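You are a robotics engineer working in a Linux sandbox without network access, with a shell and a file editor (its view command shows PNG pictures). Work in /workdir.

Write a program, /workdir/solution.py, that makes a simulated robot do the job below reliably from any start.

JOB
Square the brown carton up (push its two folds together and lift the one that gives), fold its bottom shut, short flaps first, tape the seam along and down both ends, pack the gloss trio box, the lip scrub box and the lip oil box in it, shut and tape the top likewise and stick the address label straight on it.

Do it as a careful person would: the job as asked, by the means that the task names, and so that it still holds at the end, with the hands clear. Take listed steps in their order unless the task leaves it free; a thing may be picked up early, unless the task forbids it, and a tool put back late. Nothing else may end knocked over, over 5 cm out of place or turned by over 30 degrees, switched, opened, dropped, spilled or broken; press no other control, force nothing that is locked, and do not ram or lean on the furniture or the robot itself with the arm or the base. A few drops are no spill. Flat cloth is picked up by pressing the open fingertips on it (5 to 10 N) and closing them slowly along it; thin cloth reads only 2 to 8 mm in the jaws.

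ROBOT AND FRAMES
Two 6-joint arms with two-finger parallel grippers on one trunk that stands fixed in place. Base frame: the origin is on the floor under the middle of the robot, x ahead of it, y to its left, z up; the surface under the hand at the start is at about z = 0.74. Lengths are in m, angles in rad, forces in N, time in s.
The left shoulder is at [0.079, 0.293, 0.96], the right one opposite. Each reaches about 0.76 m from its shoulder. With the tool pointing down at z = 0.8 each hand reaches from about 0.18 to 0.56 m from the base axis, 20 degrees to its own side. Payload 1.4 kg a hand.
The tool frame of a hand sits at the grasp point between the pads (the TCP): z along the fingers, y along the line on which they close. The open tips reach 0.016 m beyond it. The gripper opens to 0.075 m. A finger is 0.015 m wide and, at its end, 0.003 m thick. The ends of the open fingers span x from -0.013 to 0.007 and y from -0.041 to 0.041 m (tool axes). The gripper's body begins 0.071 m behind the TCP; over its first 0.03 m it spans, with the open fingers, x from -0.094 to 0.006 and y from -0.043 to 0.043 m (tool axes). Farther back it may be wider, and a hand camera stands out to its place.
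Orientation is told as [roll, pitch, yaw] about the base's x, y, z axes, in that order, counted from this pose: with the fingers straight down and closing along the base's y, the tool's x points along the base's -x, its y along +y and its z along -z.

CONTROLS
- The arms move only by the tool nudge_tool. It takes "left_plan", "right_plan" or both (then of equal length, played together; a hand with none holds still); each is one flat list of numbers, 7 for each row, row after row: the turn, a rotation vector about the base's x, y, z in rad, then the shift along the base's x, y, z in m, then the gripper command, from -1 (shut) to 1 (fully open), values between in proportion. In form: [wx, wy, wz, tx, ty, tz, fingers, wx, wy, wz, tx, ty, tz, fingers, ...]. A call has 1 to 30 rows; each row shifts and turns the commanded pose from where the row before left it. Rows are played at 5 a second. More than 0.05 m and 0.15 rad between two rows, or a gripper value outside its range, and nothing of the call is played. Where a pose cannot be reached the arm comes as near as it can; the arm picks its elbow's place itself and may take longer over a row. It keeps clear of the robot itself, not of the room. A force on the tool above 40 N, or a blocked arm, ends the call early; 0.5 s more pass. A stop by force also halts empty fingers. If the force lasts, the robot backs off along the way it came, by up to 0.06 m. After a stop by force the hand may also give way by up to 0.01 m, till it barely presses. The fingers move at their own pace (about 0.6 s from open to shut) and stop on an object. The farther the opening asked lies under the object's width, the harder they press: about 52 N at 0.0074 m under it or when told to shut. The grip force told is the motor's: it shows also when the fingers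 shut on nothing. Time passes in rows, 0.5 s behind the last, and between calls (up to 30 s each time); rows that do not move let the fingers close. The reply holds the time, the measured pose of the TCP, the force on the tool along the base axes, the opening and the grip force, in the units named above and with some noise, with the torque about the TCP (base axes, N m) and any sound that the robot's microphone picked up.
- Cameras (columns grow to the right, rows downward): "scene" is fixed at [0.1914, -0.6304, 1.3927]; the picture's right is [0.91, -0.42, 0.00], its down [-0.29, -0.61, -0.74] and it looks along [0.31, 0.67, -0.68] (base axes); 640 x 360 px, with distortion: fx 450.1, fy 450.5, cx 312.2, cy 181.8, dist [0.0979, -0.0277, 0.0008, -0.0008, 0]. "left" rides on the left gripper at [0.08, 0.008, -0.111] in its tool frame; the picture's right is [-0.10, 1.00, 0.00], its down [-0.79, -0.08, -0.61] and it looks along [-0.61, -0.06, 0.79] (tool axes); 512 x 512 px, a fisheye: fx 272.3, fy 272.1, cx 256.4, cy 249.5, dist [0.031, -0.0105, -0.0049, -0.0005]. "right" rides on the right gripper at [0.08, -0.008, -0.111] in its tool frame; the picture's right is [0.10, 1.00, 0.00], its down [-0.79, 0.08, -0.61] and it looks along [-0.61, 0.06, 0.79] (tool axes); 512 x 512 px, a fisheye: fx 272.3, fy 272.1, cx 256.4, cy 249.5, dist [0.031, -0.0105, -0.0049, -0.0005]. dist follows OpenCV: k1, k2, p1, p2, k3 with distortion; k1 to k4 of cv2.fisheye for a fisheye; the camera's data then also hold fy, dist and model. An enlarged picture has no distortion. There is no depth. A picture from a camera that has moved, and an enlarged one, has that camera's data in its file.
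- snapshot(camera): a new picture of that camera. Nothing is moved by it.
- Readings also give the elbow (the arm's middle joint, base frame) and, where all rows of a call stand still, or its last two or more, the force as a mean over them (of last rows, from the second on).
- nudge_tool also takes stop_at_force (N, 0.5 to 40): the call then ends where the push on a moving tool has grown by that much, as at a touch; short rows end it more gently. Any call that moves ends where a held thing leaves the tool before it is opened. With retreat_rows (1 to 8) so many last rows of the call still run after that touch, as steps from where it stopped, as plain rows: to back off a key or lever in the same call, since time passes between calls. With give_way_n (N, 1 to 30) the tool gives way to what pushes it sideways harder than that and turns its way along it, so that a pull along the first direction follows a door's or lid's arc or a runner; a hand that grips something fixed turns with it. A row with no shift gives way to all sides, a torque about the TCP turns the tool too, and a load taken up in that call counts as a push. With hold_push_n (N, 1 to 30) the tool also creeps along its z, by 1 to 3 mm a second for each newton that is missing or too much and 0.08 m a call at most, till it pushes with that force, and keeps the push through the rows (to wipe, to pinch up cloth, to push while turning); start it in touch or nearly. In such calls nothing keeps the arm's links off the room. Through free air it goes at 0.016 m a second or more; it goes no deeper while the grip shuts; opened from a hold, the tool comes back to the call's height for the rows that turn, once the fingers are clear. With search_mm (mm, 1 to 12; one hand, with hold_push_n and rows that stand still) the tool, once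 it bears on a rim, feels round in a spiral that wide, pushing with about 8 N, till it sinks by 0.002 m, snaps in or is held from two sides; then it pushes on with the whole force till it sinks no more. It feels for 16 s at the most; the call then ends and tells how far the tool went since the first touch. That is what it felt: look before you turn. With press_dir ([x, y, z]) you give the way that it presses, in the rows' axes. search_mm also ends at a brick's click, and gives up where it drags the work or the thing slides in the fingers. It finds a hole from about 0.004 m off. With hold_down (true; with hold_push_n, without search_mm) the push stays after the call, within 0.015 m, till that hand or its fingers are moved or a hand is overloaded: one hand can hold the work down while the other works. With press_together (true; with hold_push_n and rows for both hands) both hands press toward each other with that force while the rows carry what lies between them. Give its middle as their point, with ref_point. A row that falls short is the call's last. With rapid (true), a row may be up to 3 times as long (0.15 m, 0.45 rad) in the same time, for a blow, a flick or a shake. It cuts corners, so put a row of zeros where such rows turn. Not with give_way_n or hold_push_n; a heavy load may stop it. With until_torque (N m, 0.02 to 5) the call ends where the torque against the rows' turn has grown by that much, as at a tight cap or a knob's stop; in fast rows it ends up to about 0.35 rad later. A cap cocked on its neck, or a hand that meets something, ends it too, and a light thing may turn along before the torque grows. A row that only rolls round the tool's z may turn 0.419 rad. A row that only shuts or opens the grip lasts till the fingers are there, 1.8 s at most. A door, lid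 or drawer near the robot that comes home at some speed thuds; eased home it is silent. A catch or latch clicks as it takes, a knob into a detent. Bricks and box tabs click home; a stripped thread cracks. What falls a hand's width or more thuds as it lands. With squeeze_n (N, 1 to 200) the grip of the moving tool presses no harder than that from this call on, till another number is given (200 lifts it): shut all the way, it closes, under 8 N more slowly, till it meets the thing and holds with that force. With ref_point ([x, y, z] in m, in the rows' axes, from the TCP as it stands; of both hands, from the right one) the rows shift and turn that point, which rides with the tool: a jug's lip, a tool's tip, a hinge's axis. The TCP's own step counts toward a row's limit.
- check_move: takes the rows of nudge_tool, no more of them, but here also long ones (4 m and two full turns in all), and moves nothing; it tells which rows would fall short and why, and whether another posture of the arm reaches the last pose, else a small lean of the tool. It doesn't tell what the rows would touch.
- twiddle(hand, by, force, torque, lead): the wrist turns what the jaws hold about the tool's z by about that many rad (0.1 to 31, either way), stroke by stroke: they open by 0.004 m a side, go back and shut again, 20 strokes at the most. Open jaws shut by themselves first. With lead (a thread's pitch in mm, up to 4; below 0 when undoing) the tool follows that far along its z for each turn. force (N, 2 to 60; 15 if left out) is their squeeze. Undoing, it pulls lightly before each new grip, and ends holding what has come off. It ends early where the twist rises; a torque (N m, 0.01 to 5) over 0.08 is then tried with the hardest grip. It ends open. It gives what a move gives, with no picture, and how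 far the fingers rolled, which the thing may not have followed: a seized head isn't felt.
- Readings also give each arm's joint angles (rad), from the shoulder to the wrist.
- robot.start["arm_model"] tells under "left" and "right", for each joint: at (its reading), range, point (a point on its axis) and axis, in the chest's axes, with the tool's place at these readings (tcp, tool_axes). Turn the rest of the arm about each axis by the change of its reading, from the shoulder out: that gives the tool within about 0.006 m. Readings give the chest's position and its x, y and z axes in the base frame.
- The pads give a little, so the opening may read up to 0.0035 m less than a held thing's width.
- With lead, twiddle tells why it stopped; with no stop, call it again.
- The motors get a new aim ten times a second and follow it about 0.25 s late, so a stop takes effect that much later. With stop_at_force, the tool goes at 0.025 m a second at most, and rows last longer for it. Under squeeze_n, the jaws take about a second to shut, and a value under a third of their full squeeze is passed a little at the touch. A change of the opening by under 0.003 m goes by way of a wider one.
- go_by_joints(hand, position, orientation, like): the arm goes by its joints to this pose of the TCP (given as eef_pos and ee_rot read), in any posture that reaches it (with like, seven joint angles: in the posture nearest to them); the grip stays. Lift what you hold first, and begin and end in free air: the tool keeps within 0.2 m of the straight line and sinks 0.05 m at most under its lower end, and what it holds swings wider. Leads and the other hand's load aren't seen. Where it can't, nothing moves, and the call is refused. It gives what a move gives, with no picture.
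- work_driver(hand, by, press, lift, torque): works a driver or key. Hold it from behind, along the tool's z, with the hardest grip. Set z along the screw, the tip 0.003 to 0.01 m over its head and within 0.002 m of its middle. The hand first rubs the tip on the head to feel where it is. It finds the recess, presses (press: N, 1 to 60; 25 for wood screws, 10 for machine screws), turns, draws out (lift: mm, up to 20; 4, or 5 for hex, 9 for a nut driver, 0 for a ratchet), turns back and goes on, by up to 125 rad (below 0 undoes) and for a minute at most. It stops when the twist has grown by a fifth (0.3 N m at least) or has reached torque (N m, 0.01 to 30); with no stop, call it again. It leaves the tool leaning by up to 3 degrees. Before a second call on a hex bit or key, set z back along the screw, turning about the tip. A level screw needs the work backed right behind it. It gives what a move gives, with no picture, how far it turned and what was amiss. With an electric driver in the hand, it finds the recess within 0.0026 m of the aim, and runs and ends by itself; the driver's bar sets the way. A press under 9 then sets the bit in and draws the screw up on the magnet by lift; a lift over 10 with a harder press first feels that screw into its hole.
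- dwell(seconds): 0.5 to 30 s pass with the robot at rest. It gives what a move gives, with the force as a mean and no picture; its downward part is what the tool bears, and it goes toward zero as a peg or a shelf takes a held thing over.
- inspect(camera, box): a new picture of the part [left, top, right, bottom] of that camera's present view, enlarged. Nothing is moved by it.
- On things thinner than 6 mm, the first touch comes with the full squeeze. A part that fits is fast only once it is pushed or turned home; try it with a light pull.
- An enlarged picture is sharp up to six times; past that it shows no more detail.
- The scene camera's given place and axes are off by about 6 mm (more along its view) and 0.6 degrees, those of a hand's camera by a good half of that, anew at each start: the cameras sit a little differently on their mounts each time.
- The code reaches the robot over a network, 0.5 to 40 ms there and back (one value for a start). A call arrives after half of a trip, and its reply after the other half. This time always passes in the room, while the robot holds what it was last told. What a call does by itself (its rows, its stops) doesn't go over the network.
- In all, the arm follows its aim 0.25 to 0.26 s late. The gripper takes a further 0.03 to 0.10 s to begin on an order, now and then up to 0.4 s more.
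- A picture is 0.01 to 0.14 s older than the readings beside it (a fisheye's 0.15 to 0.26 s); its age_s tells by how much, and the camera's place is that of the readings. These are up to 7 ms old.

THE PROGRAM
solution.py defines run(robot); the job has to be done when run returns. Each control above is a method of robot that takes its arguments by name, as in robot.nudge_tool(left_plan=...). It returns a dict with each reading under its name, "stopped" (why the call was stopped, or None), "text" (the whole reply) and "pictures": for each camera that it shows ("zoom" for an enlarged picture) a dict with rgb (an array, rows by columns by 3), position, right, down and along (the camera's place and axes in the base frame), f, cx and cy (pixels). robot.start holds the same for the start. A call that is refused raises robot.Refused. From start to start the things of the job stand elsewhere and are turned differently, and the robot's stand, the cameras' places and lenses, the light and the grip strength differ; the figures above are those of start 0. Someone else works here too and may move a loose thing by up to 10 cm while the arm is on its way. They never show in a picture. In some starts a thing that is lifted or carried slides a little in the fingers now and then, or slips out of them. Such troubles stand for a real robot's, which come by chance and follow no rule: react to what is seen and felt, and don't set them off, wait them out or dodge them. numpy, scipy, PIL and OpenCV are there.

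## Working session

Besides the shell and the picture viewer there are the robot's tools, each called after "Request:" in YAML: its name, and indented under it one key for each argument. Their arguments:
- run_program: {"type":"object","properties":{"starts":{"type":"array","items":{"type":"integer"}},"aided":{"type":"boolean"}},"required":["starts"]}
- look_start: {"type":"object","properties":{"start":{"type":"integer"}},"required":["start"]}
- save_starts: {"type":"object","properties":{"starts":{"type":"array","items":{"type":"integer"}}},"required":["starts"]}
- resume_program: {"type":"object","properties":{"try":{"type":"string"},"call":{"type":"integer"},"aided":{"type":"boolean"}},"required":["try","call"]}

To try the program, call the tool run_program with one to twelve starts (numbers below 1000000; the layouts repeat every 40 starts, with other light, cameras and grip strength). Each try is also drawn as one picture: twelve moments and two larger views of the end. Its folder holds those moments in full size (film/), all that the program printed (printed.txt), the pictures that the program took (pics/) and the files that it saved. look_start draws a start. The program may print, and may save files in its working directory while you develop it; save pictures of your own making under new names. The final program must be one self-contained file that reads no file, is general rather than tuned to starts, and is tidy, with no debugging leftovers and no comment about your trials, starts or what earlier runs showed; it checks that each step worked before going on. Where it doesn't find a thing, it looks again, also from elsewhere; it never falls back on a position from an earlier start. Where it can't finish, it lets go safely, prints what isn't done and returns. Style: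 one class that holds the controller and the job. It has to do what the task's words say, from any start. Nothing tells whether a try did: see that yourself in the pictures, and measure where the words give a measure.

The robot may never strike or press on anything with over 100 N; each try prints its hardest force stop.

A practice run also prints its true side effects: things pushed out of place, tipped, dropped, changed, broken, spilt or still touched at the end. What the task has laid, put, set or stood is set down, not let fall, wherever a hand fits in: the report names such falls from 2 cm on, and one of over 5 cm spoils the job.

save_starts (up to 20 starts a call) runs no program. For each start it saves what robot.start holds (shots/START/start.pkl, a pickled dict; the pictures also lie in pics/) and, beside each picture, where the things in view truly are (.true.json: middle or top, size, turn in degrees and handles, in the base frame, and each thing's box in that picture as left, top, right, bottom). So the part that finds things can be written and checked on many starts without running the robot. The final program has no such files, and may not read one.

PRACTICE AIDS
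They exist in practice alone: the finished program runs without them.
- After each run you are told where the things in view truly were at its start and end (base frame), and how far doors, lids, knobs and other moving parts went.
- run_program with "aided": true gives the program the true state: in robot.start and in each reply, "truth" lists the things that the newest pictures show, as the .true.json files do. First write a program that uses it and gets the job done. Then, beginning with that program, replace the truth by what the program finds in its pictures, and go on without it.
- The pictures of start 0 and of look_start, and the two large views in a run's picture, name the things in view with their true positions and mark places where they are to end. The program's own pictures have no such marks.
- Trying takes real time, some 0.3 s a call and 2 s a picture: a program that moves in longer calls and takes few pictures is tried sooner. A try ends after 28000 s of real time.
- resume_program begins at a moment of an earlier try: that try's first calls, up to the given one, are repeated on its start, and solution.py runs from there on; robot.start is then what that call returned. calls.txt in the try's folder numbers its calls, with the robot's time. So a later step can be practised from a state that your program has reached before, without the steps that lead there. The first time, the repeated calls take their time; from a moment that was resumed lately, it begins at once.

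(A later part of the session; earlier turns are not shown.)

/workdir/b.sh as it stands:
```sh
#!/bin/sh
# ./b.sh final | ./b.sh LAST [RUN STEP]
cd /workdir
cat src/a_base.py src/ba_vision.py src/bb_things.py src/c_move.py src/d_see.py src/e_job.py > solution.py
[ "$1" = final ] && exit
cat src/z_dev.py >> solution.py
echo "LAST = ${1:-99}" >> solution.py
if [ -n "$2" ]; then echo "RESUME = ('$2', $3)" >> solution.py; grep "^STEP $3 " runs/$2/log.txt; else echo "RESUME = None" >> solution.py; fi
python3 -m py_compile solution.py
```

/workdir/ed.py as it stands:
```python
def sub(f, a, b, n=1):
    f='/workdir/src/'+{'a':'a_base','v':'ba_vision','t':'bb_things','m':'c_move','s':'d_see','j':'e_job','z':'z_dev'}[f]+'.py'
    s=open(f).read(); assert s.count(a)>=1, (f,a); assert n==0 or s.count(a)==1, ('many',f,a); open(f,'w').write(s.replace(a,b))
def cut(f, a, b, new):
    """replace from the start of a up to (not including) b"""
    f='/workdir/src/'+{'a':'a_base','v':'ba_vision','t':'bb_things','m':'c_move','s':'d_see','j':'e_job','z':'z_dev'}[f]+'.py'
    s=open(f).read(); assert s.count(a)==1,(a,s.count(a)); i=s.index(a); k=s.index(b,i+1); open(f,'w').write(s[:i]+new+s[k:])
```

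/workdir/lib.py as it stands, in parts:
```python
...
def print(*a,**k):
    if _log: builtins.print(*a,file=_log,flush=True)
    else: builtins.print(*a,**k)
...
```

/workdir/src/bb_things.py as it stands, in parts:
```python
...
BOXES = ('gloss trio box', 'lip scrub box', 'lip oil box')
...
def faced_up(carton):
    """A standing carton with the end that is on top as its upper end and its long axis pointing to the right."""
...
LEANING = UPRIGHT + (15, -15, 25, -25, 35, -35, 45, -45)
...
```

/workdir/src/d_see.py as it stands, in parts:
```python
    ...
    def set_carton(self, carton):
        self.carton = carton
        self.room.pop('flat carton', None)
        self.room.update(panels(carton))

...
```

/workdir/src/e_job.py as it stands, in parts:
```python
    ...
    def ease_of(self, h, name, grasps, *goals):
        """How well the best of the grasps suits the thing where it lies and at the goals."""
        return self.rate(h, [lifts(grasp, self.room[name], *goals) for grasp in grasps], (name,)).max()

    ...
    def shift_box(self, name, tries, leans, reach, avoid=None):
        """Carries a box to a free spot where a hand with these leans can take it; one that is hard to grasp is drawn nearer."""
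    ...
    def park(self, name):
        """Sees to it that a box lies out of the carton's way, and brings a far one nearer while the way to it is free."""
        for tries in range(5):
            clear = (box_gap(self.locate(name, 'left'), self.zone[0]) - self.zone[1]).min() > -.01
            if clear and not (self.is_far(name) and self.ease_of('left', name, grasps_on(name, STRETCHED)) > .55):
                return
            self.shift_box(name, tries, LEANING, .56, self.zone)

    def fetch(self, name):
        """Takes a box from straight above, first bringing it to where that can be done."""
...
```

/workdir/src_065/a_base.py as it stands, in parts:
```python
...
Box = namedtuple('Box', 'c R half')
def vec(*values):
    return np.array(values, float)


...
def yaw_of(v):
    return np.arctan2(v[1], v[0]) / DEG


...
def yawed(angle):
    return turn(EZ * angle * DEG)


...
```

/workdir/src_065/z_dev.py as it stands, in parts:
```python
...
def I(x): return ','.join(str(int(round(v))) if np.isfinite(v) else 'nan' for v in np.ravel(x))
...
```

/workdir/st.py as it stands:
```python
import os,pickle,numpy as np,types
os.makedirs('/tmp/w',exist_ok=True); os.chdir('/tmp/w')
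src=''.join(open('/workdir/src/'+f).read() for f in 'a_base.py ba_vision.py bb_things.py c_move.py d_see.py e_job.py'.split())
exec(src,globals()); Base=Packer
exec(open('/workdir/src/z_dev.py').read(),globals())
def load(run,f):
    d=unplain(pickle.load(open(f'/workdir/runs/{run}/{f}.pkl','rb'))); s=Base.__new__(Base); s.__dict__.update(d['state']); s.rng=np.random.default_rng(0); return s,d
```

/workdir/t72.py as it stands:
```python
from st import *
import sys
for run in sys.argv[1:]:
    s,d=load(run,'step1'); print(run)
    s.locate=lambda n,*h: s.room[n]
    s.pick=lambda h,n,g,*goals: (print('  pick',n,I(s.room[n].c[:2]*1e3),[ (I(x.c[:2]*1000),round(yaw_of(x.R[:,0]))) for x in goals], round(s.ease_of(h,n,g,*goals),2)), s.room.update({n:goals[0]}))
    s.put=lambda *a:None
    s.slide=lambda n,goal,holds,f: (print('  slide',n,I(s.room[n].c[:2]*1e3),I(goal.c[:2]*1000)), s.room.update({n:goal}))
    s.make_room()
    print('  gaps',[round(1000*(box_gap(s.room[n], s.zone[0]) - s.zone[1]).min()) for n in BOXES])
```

```bash
cd /workdir; python3 - <<'E'
from ed import *
sub('j',"self.zone[1]).min() > -.01\n","self.zone[1]).min() > -.01 * max(tries, 1)\n")
sub('j',"self.shift_box(name, tries, LEANING, .56, self.zone)","self.shift_box(name, tries, LEANING, .6 if clear else .56, self.zone)")
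E
sed -i "s/^    s.make_room()/    if run[-3:] in ('489','449'): s.room['lip scrub box']=Box(vec(.702,.05,.76),yawed(-85),s.room['lip scrub box'].half)\n    s.make_room()/" t72.py; python3 t72.py 065_start489 064_start449 064_start443 065_start487
```

```text
065_start489
  pick gloss trio box 382,36 [('550,230', 172)] 1.0
  pick lip oil box 532,102 [('590,140', 163)] 1.0
  pick lip scrub box 702,50 [('600,50', -115)] 0.75
  gaps [37, 12, 22]
064_start449
  pick gloss trio box 383,40 [('560,230', 172)] 1.0
  pick lip oil box 530,102 [('590,140', 163)] 1.0
  pick lip scrub box 702,50 [('600,50', -115)] 0.75
  gaps [42, 12, 22]
064_start443
  slide lip oil box 198,147 270,201
  pick lip oil box 270,201 [('440,300', 0)] 1.0
  pick gloss trio box 306,-7 [('350,320', 4)] 1.0
  gaps [16, 48, 31]
065_start487
  pick lip scrub box 357,123 [('310,320', 5)] 1.0
  slide lip oil box 479,123 458,210
  gaps [51, 141, -3]
```

```bash
cd /workdir; cat > t73.py <<'E'
from st import *
s,d=load('065_start489','step8'); s2,_=load('065_start489','step9'); s.set_carton(faced_up(s2.carton))
n='lip scrub box'; s.room[n]=Box(vec(.6,.05,.76),yawed(-115),s.room[n].half)
s.locate=lambda n,*h: s.room[n]
s.pick=lambda h,n,g,*goals: (print('  pick',n,I(s.room[n].c[:2]*1e3),[ (I(x.c[:2]*1000),round(yaw_of(x.R[:,0]))) for x in goals], round(s.ease_of(h,n,g,*goals),2)), s.room.update({n:goals[0]}) if goals else s.room.pop(n))
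s.put=lambda *a:None
s.slide=lambda n,goal,holds,f: (print('  slide',n,I(s.room[n].c[:2]*1e3),I(goal.c[:2]*1000),holds), s.room.update({n:goal}))
print(s.carton.c)
for n in BOXES: s.fetch(n)
E
python3 t73.py; ./b.sh 99; rm -rf src_066; cp -r src src_066
```

```text
[0.3868 0.0036 0.7935]
  pick gloss trio box 550,228 [('500,200', 167)] 1.0
  pick gloss trio box 500,200 [] 1.0
  slide lip scrub box 600,50 555,71 {'left': (-35, array([0.    , 0.0143, 0.02  ]), 38, 0)}
  slide lip scrub box 555,71 528,157 {'left': (-35, array([0.0143, 0.013 , 0.02  ]), 25, 0)}
  pick lip scrub box 528,157 [] 0.44
  pick lip oil box 584,139 [('520,200', 168)] 1.0
  pick lip oil box 520,200 [] 0.98
```

Request:
run_program:
  starts: [526,529,527,496,520,523,485,491,493,495,503,512]
  aided: true

```text
start 526: the program ran to its end; ended at 1916 s after 946 calls; force stops 1, the hardest at 48 N; side effects: none; picture: runs/066_start526/film.png
truly, at the start (base frame, m): brown carton middle [0.402, -0.25, 0.742], turned -152.0 degrees; gloss trio box middle [0.494, -0.018, 0.753], turned -98.0 degrees; brown carton inside top [0.381, -0.211, 0.823], turned -152.0 degrees; lip scrub box middle [0.534, 0.155, 0.76], turned -117.0 degrees; lip oil box middle [0.682, 0.016, 0.756], turned -44.0 degrees; address label middle [0.615, -0.132, 0.815], turned -131.0 degrees; brown carton front bottom flap middle [0.359, -0.17, 0.742], turned to 0.0 degrees (shut 90.0, open 0.0); brown carton back bottom flap middle [0.218, -0.246, 0.751], turned to 0.0 degrees (shut 90.0, open 0.0); brown carton left bottom flap middle [0.387, -0.159, 0.748], turned to 0.0 degrees (shut 90.0, open 0.0); brown carton back wall middle [0.261, -0.326, 0.751], turned to 178.0 degrees (shut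 90.0, open 0.0); brown carton left wall middle [0.429, -0.236, 0.748], turned to 2.0 degrees (shut 90.0, open 0.0); brown carton right bottom flap middle [0.193, -0.263, 0.745], turned to -0.0 degrees (shut 90.0, open 0.0); brown carton left top flap middle [0.47, -0.312, 0.748], turned to 0.0 degrees (shut 90.0, open 0.0); brown carton front top flap middle [0.446, -0.33, 0.742], turned to 0.0 degrees (shut 90.0, open 0.0); brown carton back top flap middle [0.305, -0.406, 0.751], turned to 0.0 degrees (shut 90.0, open 0.0); label feeder middle [0.635, -0.149, 0.777], turned -131.0 degrees
truly, at the end (base frame, m): brown carton middle [0.299, -0.27, 0.792], turned 148.0 degrees; address label middle [0.361, -0.172, 0.845], turned -121.0 degrees; brown carton front top flap middle [0.32, -0.236, 0.843], turned to 90.1 degrees (shut 90.0, open 0.0); brown carton left top flap middle [0.405, -0.238, 0.837], turned to 93.4 degrees (shut 90.0, open 0.0); brown carton left wall middle [0.439, -0.261, 0.792], turned to 91.2 degrees (shut 90.0, open 0.0); brown carton right top flap middle [0.283, -0.165, 0.839], turned to 90.3 degrees (shut 90.0, open 0.0); brown carton back top flap middle [0.367, -0.168, 0.843], turned to 90.3 degrees (shut 90.0, open 0.0); red tape gun middle [0.06, -0.504, 0.769], turned -26.0 degrees; brown carton right wall middle [0.249, -0.143, 0.792], turned to 91.2 degrees (shut 90.0, open 0.0); brown carton back wall middle [0.388, -0.133, 0.792], turned to 88.8 degrees (shut 90.0, open 0.0); brown carton back bottom flap middle [0.367, -0.168, 0.742], turned to 90.0 degrees (shut 90.0, open 0.0); carton leaflet middle [0.678, -0.44, 0.873], turned -139.0 degrees
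truly, parts that move: brown carton front bottom flap turns from 90 (shut) to 0 (open) degrees: 0 at the start, 0 to 90.6 on the way, 90 at the end; brown carton back bottom flap turns from 90 (shut) to 0 (open) degrees: 0 at the start, -2.8 to 90.5 on the way, 90 at the end; brown carton left bottom flap turns from 90 (shut) to 0 (open) degrees: 0 at the start, 0 to 153.2 on the way, 89.7 at the end; brown carton back wall turns from 90 (shut) to 0 (open) degrees: 178 at the start, 47.2 to 178 on the way, 88.8 at the end; brown carton left wall turns from 90 (shut) to 0 (open) degrees: 2 at the start, 2 to 132.8 on the way, 91.2 at the end; brown carton right bottom flap turns from 90 (shut) to 0 (open) degrees: -0 at the start, -0 to 159.9 on the way, 89.7 at the end; brown carton left top flap turns from 90 (shut) to 0 (open) degrees: 0 at the start, 0 to 154.7 on the way, 93.4 at the end; brown carton front top flap turns from 90 (shut) to 0 (open) degrees: 0 at the start, -31.3 to 90.4 on the way, 90.1 at the end
Trying to tape the bottom: a move was stopped (stopped in row 3 (right hand): the force on the tool passed its limit at 48 N (the readings are from after the stop); the commanded pose is now the measured one).
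Trying to tape the bottom: the tape gun is not in the jaws.
Trying to tape the bottom: a move was stopped (stopped in row 8 (left hand): the arm was blocked (hand on something outside); the commanded pose is now the measured one).
Trying to tape the top: the tape is not cut.
Trying to tape the top: a move was stopped (stopped in row 9 (right hand): the held thing left the tool; the commanded pose is now the measured one).

start 529: the program ran to its end; ended at 1819 s after 873 calls; force stops 0; side effects: none; picture: runs/066_start529/film.png
truly, at the start (base frame, m): brown carton middle [0.405, -0.193, 0.742], turned -106.0 degrees; gloss trio box middle [0.393, 0.04, 0.753], turned -165.0 degrees; brown carton inside top [0.362, -0.181, 0.823], turned -106.0 degrees; lip scrub box middle [0.708, 0.058, 0.76], turned -84.0 degrees; lip oil box middle [0.542, 0.107, 0.756], turned -148.0 degrees; address label middle [0.63, -0.117, 0.815], turned -135.0 degrees; brown carton front bottom flap middle [0.317, -0.168, 0.742], turned to 0.0 degrees (shut 90.0, open 0.0); brown carton back bottom flap middle [0.273, -0.322, 0.751], turned to 0.0 degrees (shut 90.0, open 0.0); brown carton left bottom flap middle [0.329, -0.14, 0.748], turned to 0.0 degrees (shut 90.0, open 0.0); brown carton back wall middle [0.361, -0.347, 0.751], turned to 178.0 degrees (shut 90.0, open 0.0); brown carton left wall middle [0.413, -0.164, 0.748], turned to 2.0 degrees (shut 90.0, open 0.0); brown carton front top flap middle [0.493, -0.218, 0.742], turned to 0.0 degrees (shut 90.0, open 0.0); brown carton back top flap middle [0.449, -0.372, 0.751], turned to 0.0 degrees (shut 90.0, open 0.0); brown carton left top flap middle [0.497, -0.188, 0.748], turned to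 0.0 degrees (shut 90.0, open 0.0); label feeder middle [0.648, -0.136, 0.777], turned -135.0 degrees; carton leaflet middle [0.554, -0.551, 0.873], turned -134.0 degrees
truly, at the end (base frame, m): brown carton middle [0.306, -0.188, 0.792], turned 149.0 degrees; address label middle [0.36, -0.089, 0.845], turned -122.0 degrees; brown carton front top flap middle [0.327, -0.153, 0.843], turned to 90.2 degrees (shut 90.0, open 0.0); brown carton left top flap middle [0.406, -0.154, 0.839], turned to 90.0 degrees (shut 90.0, open 0.0); carton leaflet middle [0.554, -0.551, 0.873], turned -134.0 degrees; brown carton left wall middle [0.442, -0.174, 0.792], turned to 88.0 degrees (shut 90.0, open 0.0); brown carton right top flap middle [0.286, -0.078, 0.839], turned to 90.0 degrees (shut 90.0, open 0.0); brown carton back top flap middle [0.365, -0.08, 0.843], turned to 90.3 degrees (shut 90.0, open 0.0); red tape gun middle [0.06, -0.568, 0.769], turned -31.0 degrees; brown carton back wall middle [0.386, -0.045, 0.792], turned to 92.0 degrees (shut 90.0, open 0.0); brown carton right wall middle [0.25, -0.058, 0.792], turned to 88.0 degrees (shut 90.0, open 0.0)
truly, parts that move: brown carton front bottom flap turns from 90 (shut) to 0 (open) degrees: 0 at the start, -1.6 to 90.5 on the way, 90 at the end; brown carton back bottom flap turns from 90 (shut) to 0 (open) degrees: 0 at the start, -5.7 to 90.4 on the way, 90 at the end; brown carton left bottom flap turns from 90 (shut) to 0 (open) degrees: 0 at the start, 0 to 156.4 on the way, 89.7 at the end; brown carton back wall turns from 90 (shut) to 0 (open) degrees: 178 at the start, 49.4 to 178 on the way, 92 at the end; brown carton left wall turns from 90 (shut) to 0 (open) degrees: 2 at the start,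 2 to 130.6 on the way, 88 at the end; brown carton front top flap turns from 90 (shut) to 0 (open) degrees: 0 at the start, -33.9 to 90.3 on the way, 90.2 at the end; brown carton back top flap turns from 90 (shut) to 0 (open) degrees: 0 at the start, -28.5 to 90.3 on the way, 90.3 at the end; brown carton left top flap turns from 90 (shut) to 0 (open) degrees: 0 at the start, 0 to 147.6 on the way, 90 at the end
Trying to tape the bottom: a move was stopped (stopped in row 9 (right hand): the held thing left the tool; the commanded pose is now the measured one).
Not done: the tape has gaps.

start 527: the program ran to its end; ended at 1887 s after 997 calls; force stops 0; side effects: none; picture: runs/066_start527/film.png
truly, at the start (base frame, m): brown carton middle [0.437, -0.111, 0.742], turned -62.0 degrees; gloss trio box middle [0.34, 0.234, 0.753], turned -166.0 degrees; brown carton inside top [0.398, -0.132, 0.823], turned -62.0 degrees; lip scrub box middle [0.363, 0.123, 0.76], turned 21.0 degrees; lip oil box middle [0.479, 0.126, 0.756], turned 138.0 degrees; address label middle [0.59, 0.166, 0.815], turned -86.0 degrees; brown carton left bottom flap middle [0.346, -0.126, 0.748], turned to 0.0 degrees (shut 90.0, open 0.0); brown carton front bottom flap middle [0.357, -0.154, 0.742], turned to 0.0 degrees (shut 90.0, open 0.0); brown carton left wall middle [0.423, -0.085, 0.748], turned to 2.0 degrees (shut 90.0, open 0.0); brown carton left top flap middle [0.5, -0.044, 0.748], turned to 0.0 degrees (shut 90.0, open 0.0); brown carton front top flap middle [0.518, -0.068, 0.742], turned to 0.0 degrees (shut 90.0, open 0.0); brown carton back bottom flap middle [0.432, -0.295, 0.751], turned to 0.0 degrees (shut 90.0, open 0.0); brown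 carton back wall middle [0.513, -0.252, 0.751], turned to 178.0 degrees (shut 90.0, open 0.0); brown carton right bottom flap middle [0.45, -0.32, 0.745], turned to -0.0 degrees (shut 90.0, open 0.0); brown carton right wall middle [0.527, -0.279, 0.745], turned to 2.0 degrees (shut 90.0, open 0.0); brown carton back top flap middle [0.593, -0.209, 0.751], turned to 0.0 degrees (shut 90.0, open 0.0)
truly, at the end (base frame, m): brown carton middle [0.385, -0.136, 0.792], turned 146.0 degrees; gloss trio box middle [0.421, -0.083, 0.76], turned 144.0 degrees; lip scrub box middle [0.414, -0.092, 0.793], turned 55.0 degrees; lip oil box middle [0.453, -0.038, 0.763], turned 147.0 degrees; address label middle [0.59, 0.166, 0.815], turned -86.0 degrees; brown carton front top flap middle [0.403, -0.109, 0.867], turned to 53.3 degrees (shut 90.0, open 0.0); brown carton right top flap middle [0.37, -0.027, 0.837], turned to 92.5 degrees (shut 90.0, open 0.0); brown carton right wall middle [0.336, -0.005, 0.792], turned to 88.5 degrees (shut 90.0, open 0.0); brown carton back top flap middle [0.455, -0.025, 0.868], turned to 52.9 degrees (shut 90.0, open 0.0); brown carton back wall middle [0.473, 0.002, 0.792], turned to 91.5 degrees (shut 90.0, open 0.0); label feeder middle [0.616, 0.168, 0.777], turned -86.0 degrees; brown carton left top flap middle [0.488, -0.107, 0.839], turned to 90.0 degrees (shut 90.0, open 0.0); brown carton left wall middle [0.522, -0.129, 0.792], turned to 88.5 degrees (shut 90.0, open 0.0); brown carton back bottom flap middle [0.45, -0.032, 0.742], turned to 90.0 degrees (shut 90.0, open 0.0); brown carton left bottom flap middle [0.488, -0.107, 0.745], turned to 89.7 degrees (shut 90.0, open 0.0)
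truly, parts that move: brown carton left bottom flap turns from 90 (shut) to 0 (open) degrees: 0 at the start, 0 to 154.8 on the way, 89.7 at the end; brown carton front bottom flap turns from 90 (shut) to 0 (open) degrees: 0 at the start, -1.5 to 90.5 on the way, 90 at the end; brown carton left wall turns from 90 (shut) to 0 (open) degrees: 2 at the start, 2 to 135 on the way, 88.5 at the end; brown carton left top flap turns from 90 (shut) to 0 (open) degrees: 0 at the start, -1.3 to 148.5 on the way, 90 at the end; brown carton front top flap turns from 90 (shut) to 0 (open) degrees: 0 at the start, -34.5 to 90.4 on the way, 53.3 at the end; brown carton back bottom flap turns from 90 (shut) to 0 (open) degrees: 0 at the start, -2.9 to 90.5 on the way, 90 at the end; brown carton back wall turns from 90 (shut) to 0 (open) degrees: 178 at the start, 45 to 178 on the way, 91.5 at the end; brown carton right bottom flap turns from 90 (shut) to 0 (open) degrees: -0 at the start, -0 to 151.8 on the way, 89.7 at the end
Trying to tape the top: a move was stopped (stopped in row 3 (right hand): the held thing left the tool; the commanded pose is now the measured one).
Trying to tape the top: the tape gun is not found.
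Trying to tape the top: the tape gun is not found.
Trying to tape the top: the tape gun is not found.
Trying to tape the top: the tape gun is not found.
Trying to tape the top: the tape gun is not found.
Trying to tape the top: the tape gun is not found.
Not done: tape the top; put the tape gun back; stick the label on

start 496: the program ran to its end; ended at 1611 s after 777 calls; force stops 0; side effects: none; picture: runs/066_start496/film.png
truly, at the start (base frame, m): gloss trio box middle [0.435, 0.261, 0.753], turned 22.0 degrees; brown carton inside top [0.507, -0.119, 0.823], turned -114.0 degrees; lip scrub box middle [0.511, 0.168, 0.76], turned -63.0 degrees; lip oil box middle [0.696, 0.362, 0.756], turned -158.0 degrees; address label middle [0.691, 0.124, 0.815], turned -106.0 degrees; brown carton front bottom flap middle [0.464, -0.1, 0.742], turned to 0.0 degrees (shut 90.0, open 0.0); brown carton left bottom flap middle [0.48, -0.074, 0.748], turned to 0.0 degrees (shut 90.0, open 0.0); brown carton back bottom flap middle [0.399, -0.246, 0.751], turned to 0.0 degrees (shut 90.0, open 0.0); brown carton right bottom flap middle [0.39, -0.275, 0.745], turned to -0.0 degrees (shut 90.0, open 0.0); brown carton left wall middle [0.56, -0.11, 0.748], turned to 2.0 degrees (shut 90.0, open 0.0); brown carton back wall middle [0.482, -0.284, 0.751], turned to 178.0 degrees (shut 90.0, open 0.0); brown carton right wall middle [0.47, -0.311, 0.745], turned to 2.0 degrees (shut 90.0, open 0.0); brown carton left top flap middle [0.64, -0.146, 0.748], turned to 0.0 degrees (shut 90.0, open 0.0); brown carton front top flap middle [0.631, -0.175, 0.742], turned to 0.0 degrees (shut 90.0, open 0.0); brown carton back top flap middle [0.566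, -0.321, 0.751], turned to 0.0 degrees (shut 90.0, open 0.0); brown carton right top flap middle [0.55, -0.347, 0.745], turned to -0.0 degrees (shut 90.0, open 0.0)
truly, at the end (base frame, m): brown carton middle [0.42, -0.124, 0.792], turned 148.0 degrees; brown carton inside top [0.464, -0.054, 0.748], turned 148.0 degrees; address label middle [0.476, -0.023, 0.845], turned -122.0 degrees; brown carton right wall middle [0.367, 0.007, 0.792], turned to 88.2 degrees (shut 90.0, open 0.0); brown carton back top flap middle [0.481, -0.017, 0.843], turned to 90.3 degrees (shut 90.0, open 0.0); brown carton back wall middle [0.503, 0.017, 0.792], turned to 91.8 degrees (shut 90.0, open 0.0); red tape gun middle [0.524, -0.565, 0.769], turned 5.0 degrees; brown carton front top flap middle [0.442, -0.089, 0.843], turned to 90.2 degrees (shut 90.0, open 0.0); brown carton back bottom flap middle [0.481, -0.017, 0.742], turned to 90.0 degrees (shut 90.0, open 0.0); brown carton left top flap middle [0.521, -0.092, 0.838], turned to 91.6 degrees (shut 90.0, open 0.0)
truly, parts that move: brown carton front bottom flap turns from 90 (shut) to 0 (open) degrees: 0 at the start, -1 to 90.5 on the way, 90 at the end; brown carton left bottom flap turns from 90 (shut) to 0 (open) degrees: 0 at the start, 0 to 155.6 on the way, 89.7 at the end; brown carton back bottom flap turns from 90 (shut) to 0 (open) degrees: 0 at the start, -4.1 to 90.5 on the way, 90 at the end; brown carton right bottom flap turns from 90 (shut) to 0 (open) degrees: -0 at the start, -0 to 155.4 on the way, 89.7 at the end; brown carton left wall turns from 90 (shut) to 0 (open) degrees: 2 at the start, 2 to 135 on the way, 88.2 at the end; brown carton back wall turns from 90 (shut) to 0 (open) degrees: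 178 at the start, 45 to 178 on the way, 91.8 at the end; brown carton right wall turns from 90 (shut) to 0 (open) degrees: 2 at the start, 2 to 135 on the way, 88.2 at the end; brown carton left top flap turns from 90 (shut) to 0 (open) degrees: 0 at the start, -0.1 to 151.3 on the way, 91.6 at the end
Trying to tape the top: a move was stopped (stopped in row 11 (right hand): the held thing left the tool; the commanded pose is now the measured one).

start 520: the program ran to its end; ended at 1494 s after 715 calls; force stops 0; side effects: none; picture: runs/066_start520/film.png
truly, at the start (base frame, m): gloss trio box middle [0.356, 0.224, 0.753], turned 102.0 degrees; brown carton inside top [0.404, -0.046, 0.823], turned -96.0 degrees; lip scrub box middle [0.492, 0.42, 0.76], turned 102.0 degrees; lip oil box middle [0.598, 0.069, 0.756], turned -23.0 degrees; address label middle [0.602, 0.258, 0.815], turned -55.0 degrees; brown carton front bottom flap middle [0.358, -0.042, 0.742], turned to 0.0 degrees (shut 90.0, open 0.0); brown carton left bottom flap middle [0.365, -0.012, 0.748], turned to 0.0 degrees (shut 90.0, open 0.0); brown carton back bottom flap middle [0.342, -0.201, 0.751], turned to 0.0 degrees (shut 90.0, open 0.0); brown carton left wall middle [0.452, -0.02, 0.748], turned to 2.0 degrees (shut 90.0, open 0.0); brown carton right bottom flap middle [0.343, -0.231, 0.745], turned to -0.0 degrees (shut 90.0, open 0.0); brown carton back wall middle [0.433, -0.21, 0.751], turned to 178.0 degrees (shut 90.0, open 0.0); brown carton right wall middle [0.43, -0.24, 0.745], turned to 2.0 degrees (shut 90.0, open 0.0); brown carton left top flap middle [0.539, -0.029, 0.748], turned to 0.0 degrees (shut 90.0, open 0.0); brown carton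 front top flap middle [0.54, -0.059, 0.742], turned to 0.0 degrees (shut 90.0, open 0.0); brown carton back top flap middle [0.524, -0.218, 0.751], turned to 0.0 degrees (shut 90.0, open 0.0); brown carton right top flap middle [0.517, -0.248, 0.745], turned to -0.0 degrees (shut 90.0, open 0.0)
truly, at the end (base frame, m): brown carton middle [0.369, -0.109, 0.792], turned 149.0 degrees; address label middle [0.422, -0.01, 0.845], turned -122.0 degrees; red tape gun middle [0.445, -0.429, 0.769], turned 3.0 degrees; brown carton right top flap middle [0.349, 0.001, 0.838], turned to 91.0 degrees (shut 90.0, open 0.0); brown carton right wall middle [0.313, 0.021, 0.792], turned to 87.6 degrees (shut 90.0, open 0.0); brown carton back top flap middle [0.427, 0.0, 0.843], turned to 90.3 degrees (shut 90.0, open 0.0); brown carton back wall middle [0.449, 0.034, 0.792], turned to 92.4 degrees (shut 90.0, open 0.0); brown carton front top flap middle [0.39, -0.074, 0.843], turned to 90.2 degrees (shut 90.0, open 0.0); label feeder middle [0.623, 0.273, 0.777], turned -55.0 degrees; brown carton left top flap middle [0.469, -0.076, 0.839], turned to 90.8 degrees (shut 90.0, open 0.0); brown carton left wall middle [0.504, -0.095, 0.792], turned to 87.6 degrees (shut 90.0, open 0.0); brown carton front bottom flap middle [0.39, -0.074, 0.742], turned to 90.0 degrees (shut 90.0, open 0.0)
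truly, parts that move: brown carton front bottom flap turns from 90 (shut) to 0 (open) degrees: 0 at the start, -1.5 to 90.4 on the way, 90 at the end; brown carton left bottom flap turns from 90 (shut) to 0 (open) degrees: 0 at the start, 0 to 156.7 on the way, 89.7 at the end; brown carton back bottom flap turns from 90 (shut) to 0 (open) degrees: 0 at the start, -4.3 to 90.4 on the way, 90 at the end; brown carton left wall turns from 90 (shut) to 0 (open) degrees: 2 at the start, 2 to 135 on the way, 87.6 at the end; brown carton right bottom flap turns from 90 (shut) to 0 (open) degrees: -0 at the start, -0 to 155 on the way, 89.7 at the end; brown carton back wall turns from 90 (shut) to 0 (open) degrees: 178 at the start, 45 to 178 on the way, 92.4 at the end; brown carton right wall turns from 90 (shut) to 0 (open) degrees: 2 at the start, 2 to 135 on the way, 87.6 at the end; brown carton left top flap turns from 90 (shut) to 0 (open) degrees: 0 at the start, 0 to 150.3 on the way, 90.8 at the end

start 523: the program ran to its end; ended at 1758 s after 833 calls; force stops 0; side effects: none; picture: runs/066_start523/film.png
truly, at the start (base frame, m): brown carton middle [0.43, -0.187, 0.742], turned -63.0 degrees; gloss trio box middle [0.305, 0.0, 0.753], turned 30.0 degrees; brown carton inside top [0.391, -0.207, 0.823], turned -63.0 degrees; lip scrub box middle [0.507, 0.222, 0.76], turned 118.0 degrees; lip oil box middle [0.195, 0.151, 0.756], turned -105.0 degrees; address label middle [0.486, 0.099, 0.815], turned -94.0 degrees; brown carton left bottom flap middle [0.339, -0.2, 0.748], turned to 0.0 degrees (shut 90.0, open 0.0); brown carton front bottom flap middle [0.349, -0.229, 0.742], turned to 0.0 degrees (shut 90.0, open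 0.0); brown carton left wall middle [0.417, -0.16, 0.748], turned to 2.0 degrees (shut 90.0, open 0.0); brown carton left top flap middle [0.494, -0.12, 0.748], turned to 0.0 degrees (shut 90.0, open 0.0); label feeder middle [0.512, 0.097, 0.777], turned -94.0 degrees; brown carton front top flap middle [0.512, -0.145, 0.742], turned to 0.0 degrees (shut 90.0, open 0.0); brown carton back bottom flap middle [0.423, -0.371, 0.751], turned to 0.0 degrees (shut 90.0, open 0.0); brown carton back wall middle [0.504, -0.329, 0.751], turned to 178.0 degrees (shut 90.0, open 0.0); brown carton back top flap middle [0.585, -0.287, 0.751], turned to 0.0 degrees (shut 90.0, open 0.0); red tape gun middle [0.333, -0.558, 0.769], turned 9.0 degrees
truly, at the end (base frame, m): brown carton middle [0.384, -0.235, 0.792], turned 147.0 degrees; address label middle [0.442, -0.133, 0.845], turned -123.0 degrees; brown carton front top flap middle [0.406, -0.201, 0.843], turned to 90.3 degrees (shut 90.0, open 0.0); red tape gun middle [0.339, -0.559, 0.769], turned 9.0 degrees; brown carton left top flap middle [0.485, -0.205, 0.836], turned to 94.1 degrees (shut 90.0, open 0.0); brown carton right top flap middle [0.367, -0.125, 0.839], turned to 90.7 degrees (shut 90.0, open 0.0); brown carton back top flap middle [0.446, -0.129, 0.843], turned to 90.3 degrees (shut 90.0, open 0.0); brown carton left wall middle [0.52, -0.225, 0.792], turned to 88.0 degrees (shut 90.0, open 0.0); label feeder middle [0.512, 0.097, 0.777], turned -94.0 degrees; brown carton right wall middle [0.332, -0.104, 0.792], turned to 88.0 degrees (shut 90.0, open 0.0); brown carton back bottom flap middle [0.446, -0.129, 0.742], turned to 90.0 degrees (shut 90.0, open 0.0); brown carton back wall middle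 [0.468, -0.095, 0.792], turned to 92.0 degrees (shut 90.0, open 0.0)
truly, parts that move: brown carton left bottom flap turns from 90 (shut) to 0 (open) degrees: 0 at the start, 0 to 156.6 on the way, 89.7 at the end; brown carton front bottom flap turns from 90 (shut) to 0 (open) degrees: 0 at the start, -1.9 to 90.5 on the way, 90 at the end; brown carton left wall turns from 90 (shut) to 0 (open) degrees: 2 at the start, 2 to 135 on the way, 88 at the end; brown carton left top flap turns from 90 (shut) to 0 (open) degrees: 0 at the start, -0.8 to 155.2 on the way, 94.1 at the end; brown carton front top flap turns from 90 (shut) to 0 (open) degrees: 0 at the start, -30.3 to 90.5 on the way, 90.3 at the end; brown carton back bottom flap turns from 90 (shut) to 0 (open) degrees: 0 at the start, -4.3 to 90.4 on the way, 90 at the end; brown carton back wall turns from 90 (shut) to 0 (open) degrees: 178 at the start, 45 to 178 on the way, 92 at the end; brown carton back top flap turns from 90 (shut) to 0 (open) degrees: 0 at the start, -35 to 90.4 on the way, 90.3 at the end
Trying to square the carton up: neither fold gives.
Trying to stand the carton bottom up: the right arm cannot reach its place.

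start 485: the program ran to its end; ended at 1649 s after 793 calls; force stops 0; side effects: none; picture: runs/066_start485/film.png
truly, at the start (base frame, m): gloss trio box middle [0.425, 0.046, 0.753], turned -35.0 degrees; brown carton inside top [0.413, -0.134, 0.823], turned -98.0 degrees; lip scrub box middle [0.273, 0.024, 0.76], turned 167.0 degrees; lip oil box middle [0.445, 0.183, 0.756], turned 49.0 degrees; address label middle [0.593, 0.163, 0.815], turned -66.0 degrees; brown carton front bottom flap middle [0.366, -0.127, 0.742], turned to 0.0 degrees (shut 90.0, open 0.0); brown carton left bottom flap middle [0.375, -0.098, 0.748], turned to 0.0 degrees (shut 90.0, open 0.0); brown carton back bottom flap middle [0.343, -0.285, 0.751], turned to 0.0 degrees (shut 90.0, open 0.0); brown carton right bottom flap middle [0.343, -0.316, 0.745], turned to -0.0 degrees (shut 90.0, open 0.0); brown carton left wall middle [0.461, -0.111, 0.748], turned to 2.0 degrees (shut 90.0, open 0.0); brown carton back wall middle [0.434, -0.299, 0.751], turned to 178.0 degrees (shut 90.0, open 0.0); brown carton right wall middle [0.43, -0.329, 0.745], turned to 2.0 degrees (shut 90.0, open 0.0); label feeder middle [0.617, 0.174, 0.777], turned -66.0 degrees; brown carton left top flap middle [0.548, -0.123, 0.748], turned to 0.0 degrees (shut 90.0, open 0.0); brown carton front top flap middle [0.547, -0.153, 0.742], turned to 0.0 degrees (shut 90.0, open 0.0); brown carton back top flap middle [0.524, -0.312, 0.751], turned to 0.0 degrees (shut 90.0, open 0.0)
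truly, at the end (base frame, m): brown carton middle [0.388, -0.169, 0.792], turned 147.0 degrees; address label middle [0.447, -0.071, 0.845], turned -122.0 degrees; red tape gun middle [0.439, -0.477, 0.769], turned 4.0 degrees; brown carton front top flap middle [0.41, -0.135, 0.843], turned to 90.3 degrees (shut 90.0, open 0.0); brown carton right top flap middle [0.372, -0.059, 0.839], turned to 90.0 degrees (shut 90.0, open 0.0); brown carton left top flap middle [0.489, -0.14, 0.837], turned to 93.7 degrees (shut 90.0, open 0.0); brown carton right wall middle [0.337, -0.038, 0.792], turned to 87.7 degrees (shut 90.0, open 0.0); label feeder middle [0.617, 0.174, 0.777], turned -66.0 degrees; brown carton back top flap middle [0.45, -0.063, 0.843], turned to 90.3 degrees (shut 90.0, open 0.0); brown carton back wall middle [0.473, -0.029, 0.792], turned to 92.3 degrees (shut 90.0, open 0.0); brown carton left wall middle [0.524, -0.16, 0.792], turned to 87.7 degrees (shut 90.0, open 0.0); brown carton front bottom flap middle [0.41, -0.135, 0.742], turned to 90.0 degrees (shut 90.0, open 0.0); brown carton back bottom flap middle [0.45, -0.063, 0.742], turned to 90.0 degrees (shut 90.0, open 0.0)
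truly, parts that move: brown carton front bottom flap turns from 90 (shut) to 0 (open) degrees: 0 at the start, -1.6 to 90.4 on the way, 90 at the end; brown carton left bottom flap turns from 90 (shut) to 0 (open) degrees: 0 at the start, 0 to 155 on the way, 89.7 at the end; brown carton back bottom flap turns from 90 (shut) to 0 (open) degrees: 0 at the start, -3.2 to 90.4 on the way, 90 at the end; brown carton right bottom flap turns from 90 (shut) to 0 (open) degrees: -0 at the start, -0 to 154.7 on the way, 89.7 at the end; brown carton left wall turns from 90 (shut) to 0 (open) degrees: 2 at the start, 2 to 135 on the way, 87.7 at the end; brown carton back wall turns from 90 (shut) to 0 (open) degrees: 178 at the start, 45 to 178 on the way, 92.3 at the end; brown carton right wall turns from 90 (shut) to 0 (open) degrees: 2 at the start, 2 to 135 on the way, 87.7 at the end; brown carton left top flap turns from 90 (shut) to 0 (open) degrees: 0 at the start, 0 to 154.9 on the way, 93.7 at the end
Trying to tape the bottom: a move was stopped (stopped in row 11 (right hand): the held thing left the tool; the commanded pose is now the measured one).
Trying to pack the lip scrub box: a move was stopped (stopped in row 11 (left hand): the held thing left the tool; the commanded pose is now the measured one).

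start 491: the program ran to its end; ended at 1610 s after 776 calls; force stops 0; side effects: none; picture: runs/066_start491/film.png
truly, at the start (base frame, m): gloss trio box middle [0.366, -0.014, 0.753], turned -43.0 degrees; brown carton inside top [0.431, -0.224, 0.823], turned -119.0 degrees; lip scrub box middle [0.389, 0.259, 0.76], turned 33.0 degrees; lip oil box middle [0.551, 0.024, 0.756], turned 43.0 degrees; address label middle [0.634, 0.184, 0.815], turned -109.0 degrees; brown carton front bottom flap middle [0.39, -0.201, 0.742], turned to 0.0 degrees (shut 90.0, open 0.0); brown carton left bottom flap middle [0.408, -0.177, 0.748], turned to 0.0 degrees (shut 90.0, open 0.0); brown carton back bottom flap middle [0.313, -0.342, 0.751], turned to 0.0 degrees (shut 90.0, open 0.0); brown carton right bottom flap middle [0.302, -0.37, 0.745], turned to -0.0 degrees (shut 90.0, open 0.0); brown carton left wall middle [0.484, -0.219, 0.748], turned to 2.0 degrees (shut 90.0, open 0.0); brown carton back wall middle [0.393, -0.385, 0.751], turned to 178.0 degrees (shut 90.0, open 0.0); brown carton right wall middle [0.379, -0.412, 0.745], turned to 2.0 degrees (shut 90.0, open 0.0); brown carton left top flap middle [0.561, -0.261, 0.748], turned to 0.0 degrees (shut 90.0, open 0.0); brown carton front top flap middle [0.55, -0.289, 0.742], turned to 0.0 degrees (shut 90.0, open 0.0); brown carton back top flap middle [0.473, -0.429, 0.751], turned to 0.0 degrees (shut 90.0, open 0.0); red tape gun middle [0.475, -0.56, 0.769], turned -7.0 degrees
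truly, at the end (base frame, m): brown carton middle [0.376, -0.107, 0.792], turned 148.0 degrees; address label middle [0.429, -0.008, 0.845], turned -122.0 degrees; brown carton right top flap middle [0.357, 0.001, 0.836], turned to 93.8 degrees (shut 90.0, open 0.0); brown carton right wall middle [0.323, 0.022, 0.792], turned to 89.6 degrees (shut 90.0, open 0.0); brown carton back top flap middle [0.439, -0.001, 0.843], turned to 90.3 degrees (shut 90.0, open 0.0); red tape gun middle [0.477, -0.561, 0.769], turned -8.0 degrees; brown carton back wall middle [0.46, 0.033, 0.792], turned to 90.4 degrees (shut 90.0, open 0.0); brown carton front top flap middle [0.397, -0.072, 0.843], turned to 90.3 degrees (shut 90.0, open 0.0); brown carton left top flap middle [0.479, -0.074, 0.839], turned to 90.2 degrees (shut 90.0, open 0.0); label feeder middle [0.659, 0.176, 0.777], turned -109.0 degrees; brown carton left wall middle [0.513, -0.095, 0.792], turned to 89.6 degrees (shut 90.0, open 0.0)
truly, parts that move: brown carton front bottom flap turns from 90 (shut) to 0 (open) degrees: 0 at the start, -1.6 to 90.4 on the way, 90 at the end; brown carton left bottom flap turns from 90 (shut) to 0 (open) degrees: 0 at the start, 0 to 155.7 on the way, 89.7 at the end; brown carton back bottom flap turns from 90 (shut) to 0 (open) degrees: 0 at the start, -4.4 to 90.4 on the way, 90 at the end; brown carton right bottom flap turns from 90 (shut) to 0 (open) degrees: -0 at the start, -0 to 153.5 on the way, 89.7 at the end; brown carton left wall turns from 90 (shut) to 0 (open) degrees: 2 at the start, 2 to 131.6 on the way, 89.6 at the end; brown carton back wall turns from 90 (shut) to 0 (open) degrees: 178 at the start, 48.4 to 178 on the way, 90.4 at the end; brown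 carton right wall turns from 90 (shut) to 0 (open) degrees: 2 at the start, 2 to 131.6 on the way, 89.6 at the end; brown carton left top flap turns from 90 (shut) to 0 (open) degrees: 0 at the start, -0.3 to 137.2 on the way, 90.2 at the end

start 493: the program ran to its end; ended at 1054 s after 387 calls; force stops 0; side effects: none; picture: runs/066_start493/film.png
truly, at the start (base frame, m): brown carton middle [0.342, -0.084, 0.742], turned -121.0 degrees; gloss trio box middle [0.215, 0.161, 0.753], turned 165.0 degrees; brown carton inside top [0.303, -0.061, 0.823], turned -121.0 degrees; lip scrub box middle [0.457, 0.366, 0.76], turned -174.0 degrees; lip oil box middle [0.311, 0.344, 0.756], turned 140.0 degrees; address label middle [0.489, 0.167, 0.815], turned -117.0 degrees; brown carton left bottom flap middle [0.282, -0.013, 0.748], turned to 0.0 degrees (shut 90.0, open 0.0); brown carton front bottom flap middle [0.263, -0.037, 0.742], turned to 0.0 degrees (shut 90.0, open 0.0); brown carton left wall middle [0.357, -0.058, 0.748], turned to 2.0 degrees (shut 90.0, open 0.0); brown carton back bottom flap middle [0.181, -0.174, 0.751], turned to 0.0 degrees (shut 90.0, open 0.0); label feeder middle [0.513, 0.156, 0.777], turned -117.0 degrees; brown carton back wall middle [0.26, -0.221, 0.751], turned to 178.0 degrees (shut 90.0, open 0.0); brown carton left top flap middle [0.432, -0.103, 0.748], turned to 0.0 degrees (shut 90.0, open 0.0); brown carton front top flap middle [0.42, -0.131, 0.742], turned to 0.0 degrees (shut 90.0, open 0.0); brown carton right wall middle [0.244, -0.247, 0.745], turned to 2.0 degrees (shut 90.0, open 0.0); brown carton back top flap middle [0.338, -0.268, 0.751], turned to 0.0 degrees (shut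 90.0, open 0.0)
truly, at the end (base frame, m): brown carton middle [0.314, 0.027, 0.742], turned -97.0 degrees; gloss trio box middle [0.388, 0.264, 0.753], turned 48.0 degrees; brown carton inside top [0.27, 0.032, 0.823], turned -97.0 degrees; lip scrub box middle [0.457, 0.366, 0.76], turned -174.0 degrees; lip oil box middle [0.311, 0.344, 0.756], turned 140.0 degrees; address label middle [0.49, 0.168, 0.815], turned -117.0 degrees; red tape gun middle [0.335, -0.475, 0.769], turned -4.0 degrees; brown carton left wall middle [0.32, 0.081, 0.801], turned to 44.4 degrees (shut 90.0, open 0.0); brown carton left bottom flap middle [0.233, 0.091, 0.801], turned to -0.3 degrees (shut 90.0, open 0.0); brown carton left top flap middle [0.407, 0.069, 0.8], turned to 1.8 degrees (shut 90.0, open 0.0); label feeder middle [0.513, 0.156, 0.777], turned -117.0 degrees; brown carton right wall middle [0.294, -0.141, 0.798], turned to 44.4 degrees (shut 90.0, open 0.0); brown carton right top flap middle [0.381, -0.151, 0.798], turned to 0.0 degrees (shut 90.0, open 0.0); brown carton back wall middle [0.3, -0.087, 0.858], turned to 135.6 degrees (shut 90.0, open 0.0); brown carton back top flap middle [0.391, -0.097, 0.858], turned to -1.0 degrees (shut 90.0, open 0.0); brown carton right bottom flap middle [0.207, -0.13, 0.798], turned to -0.8 degrees (shut 90.0, open 0.0)
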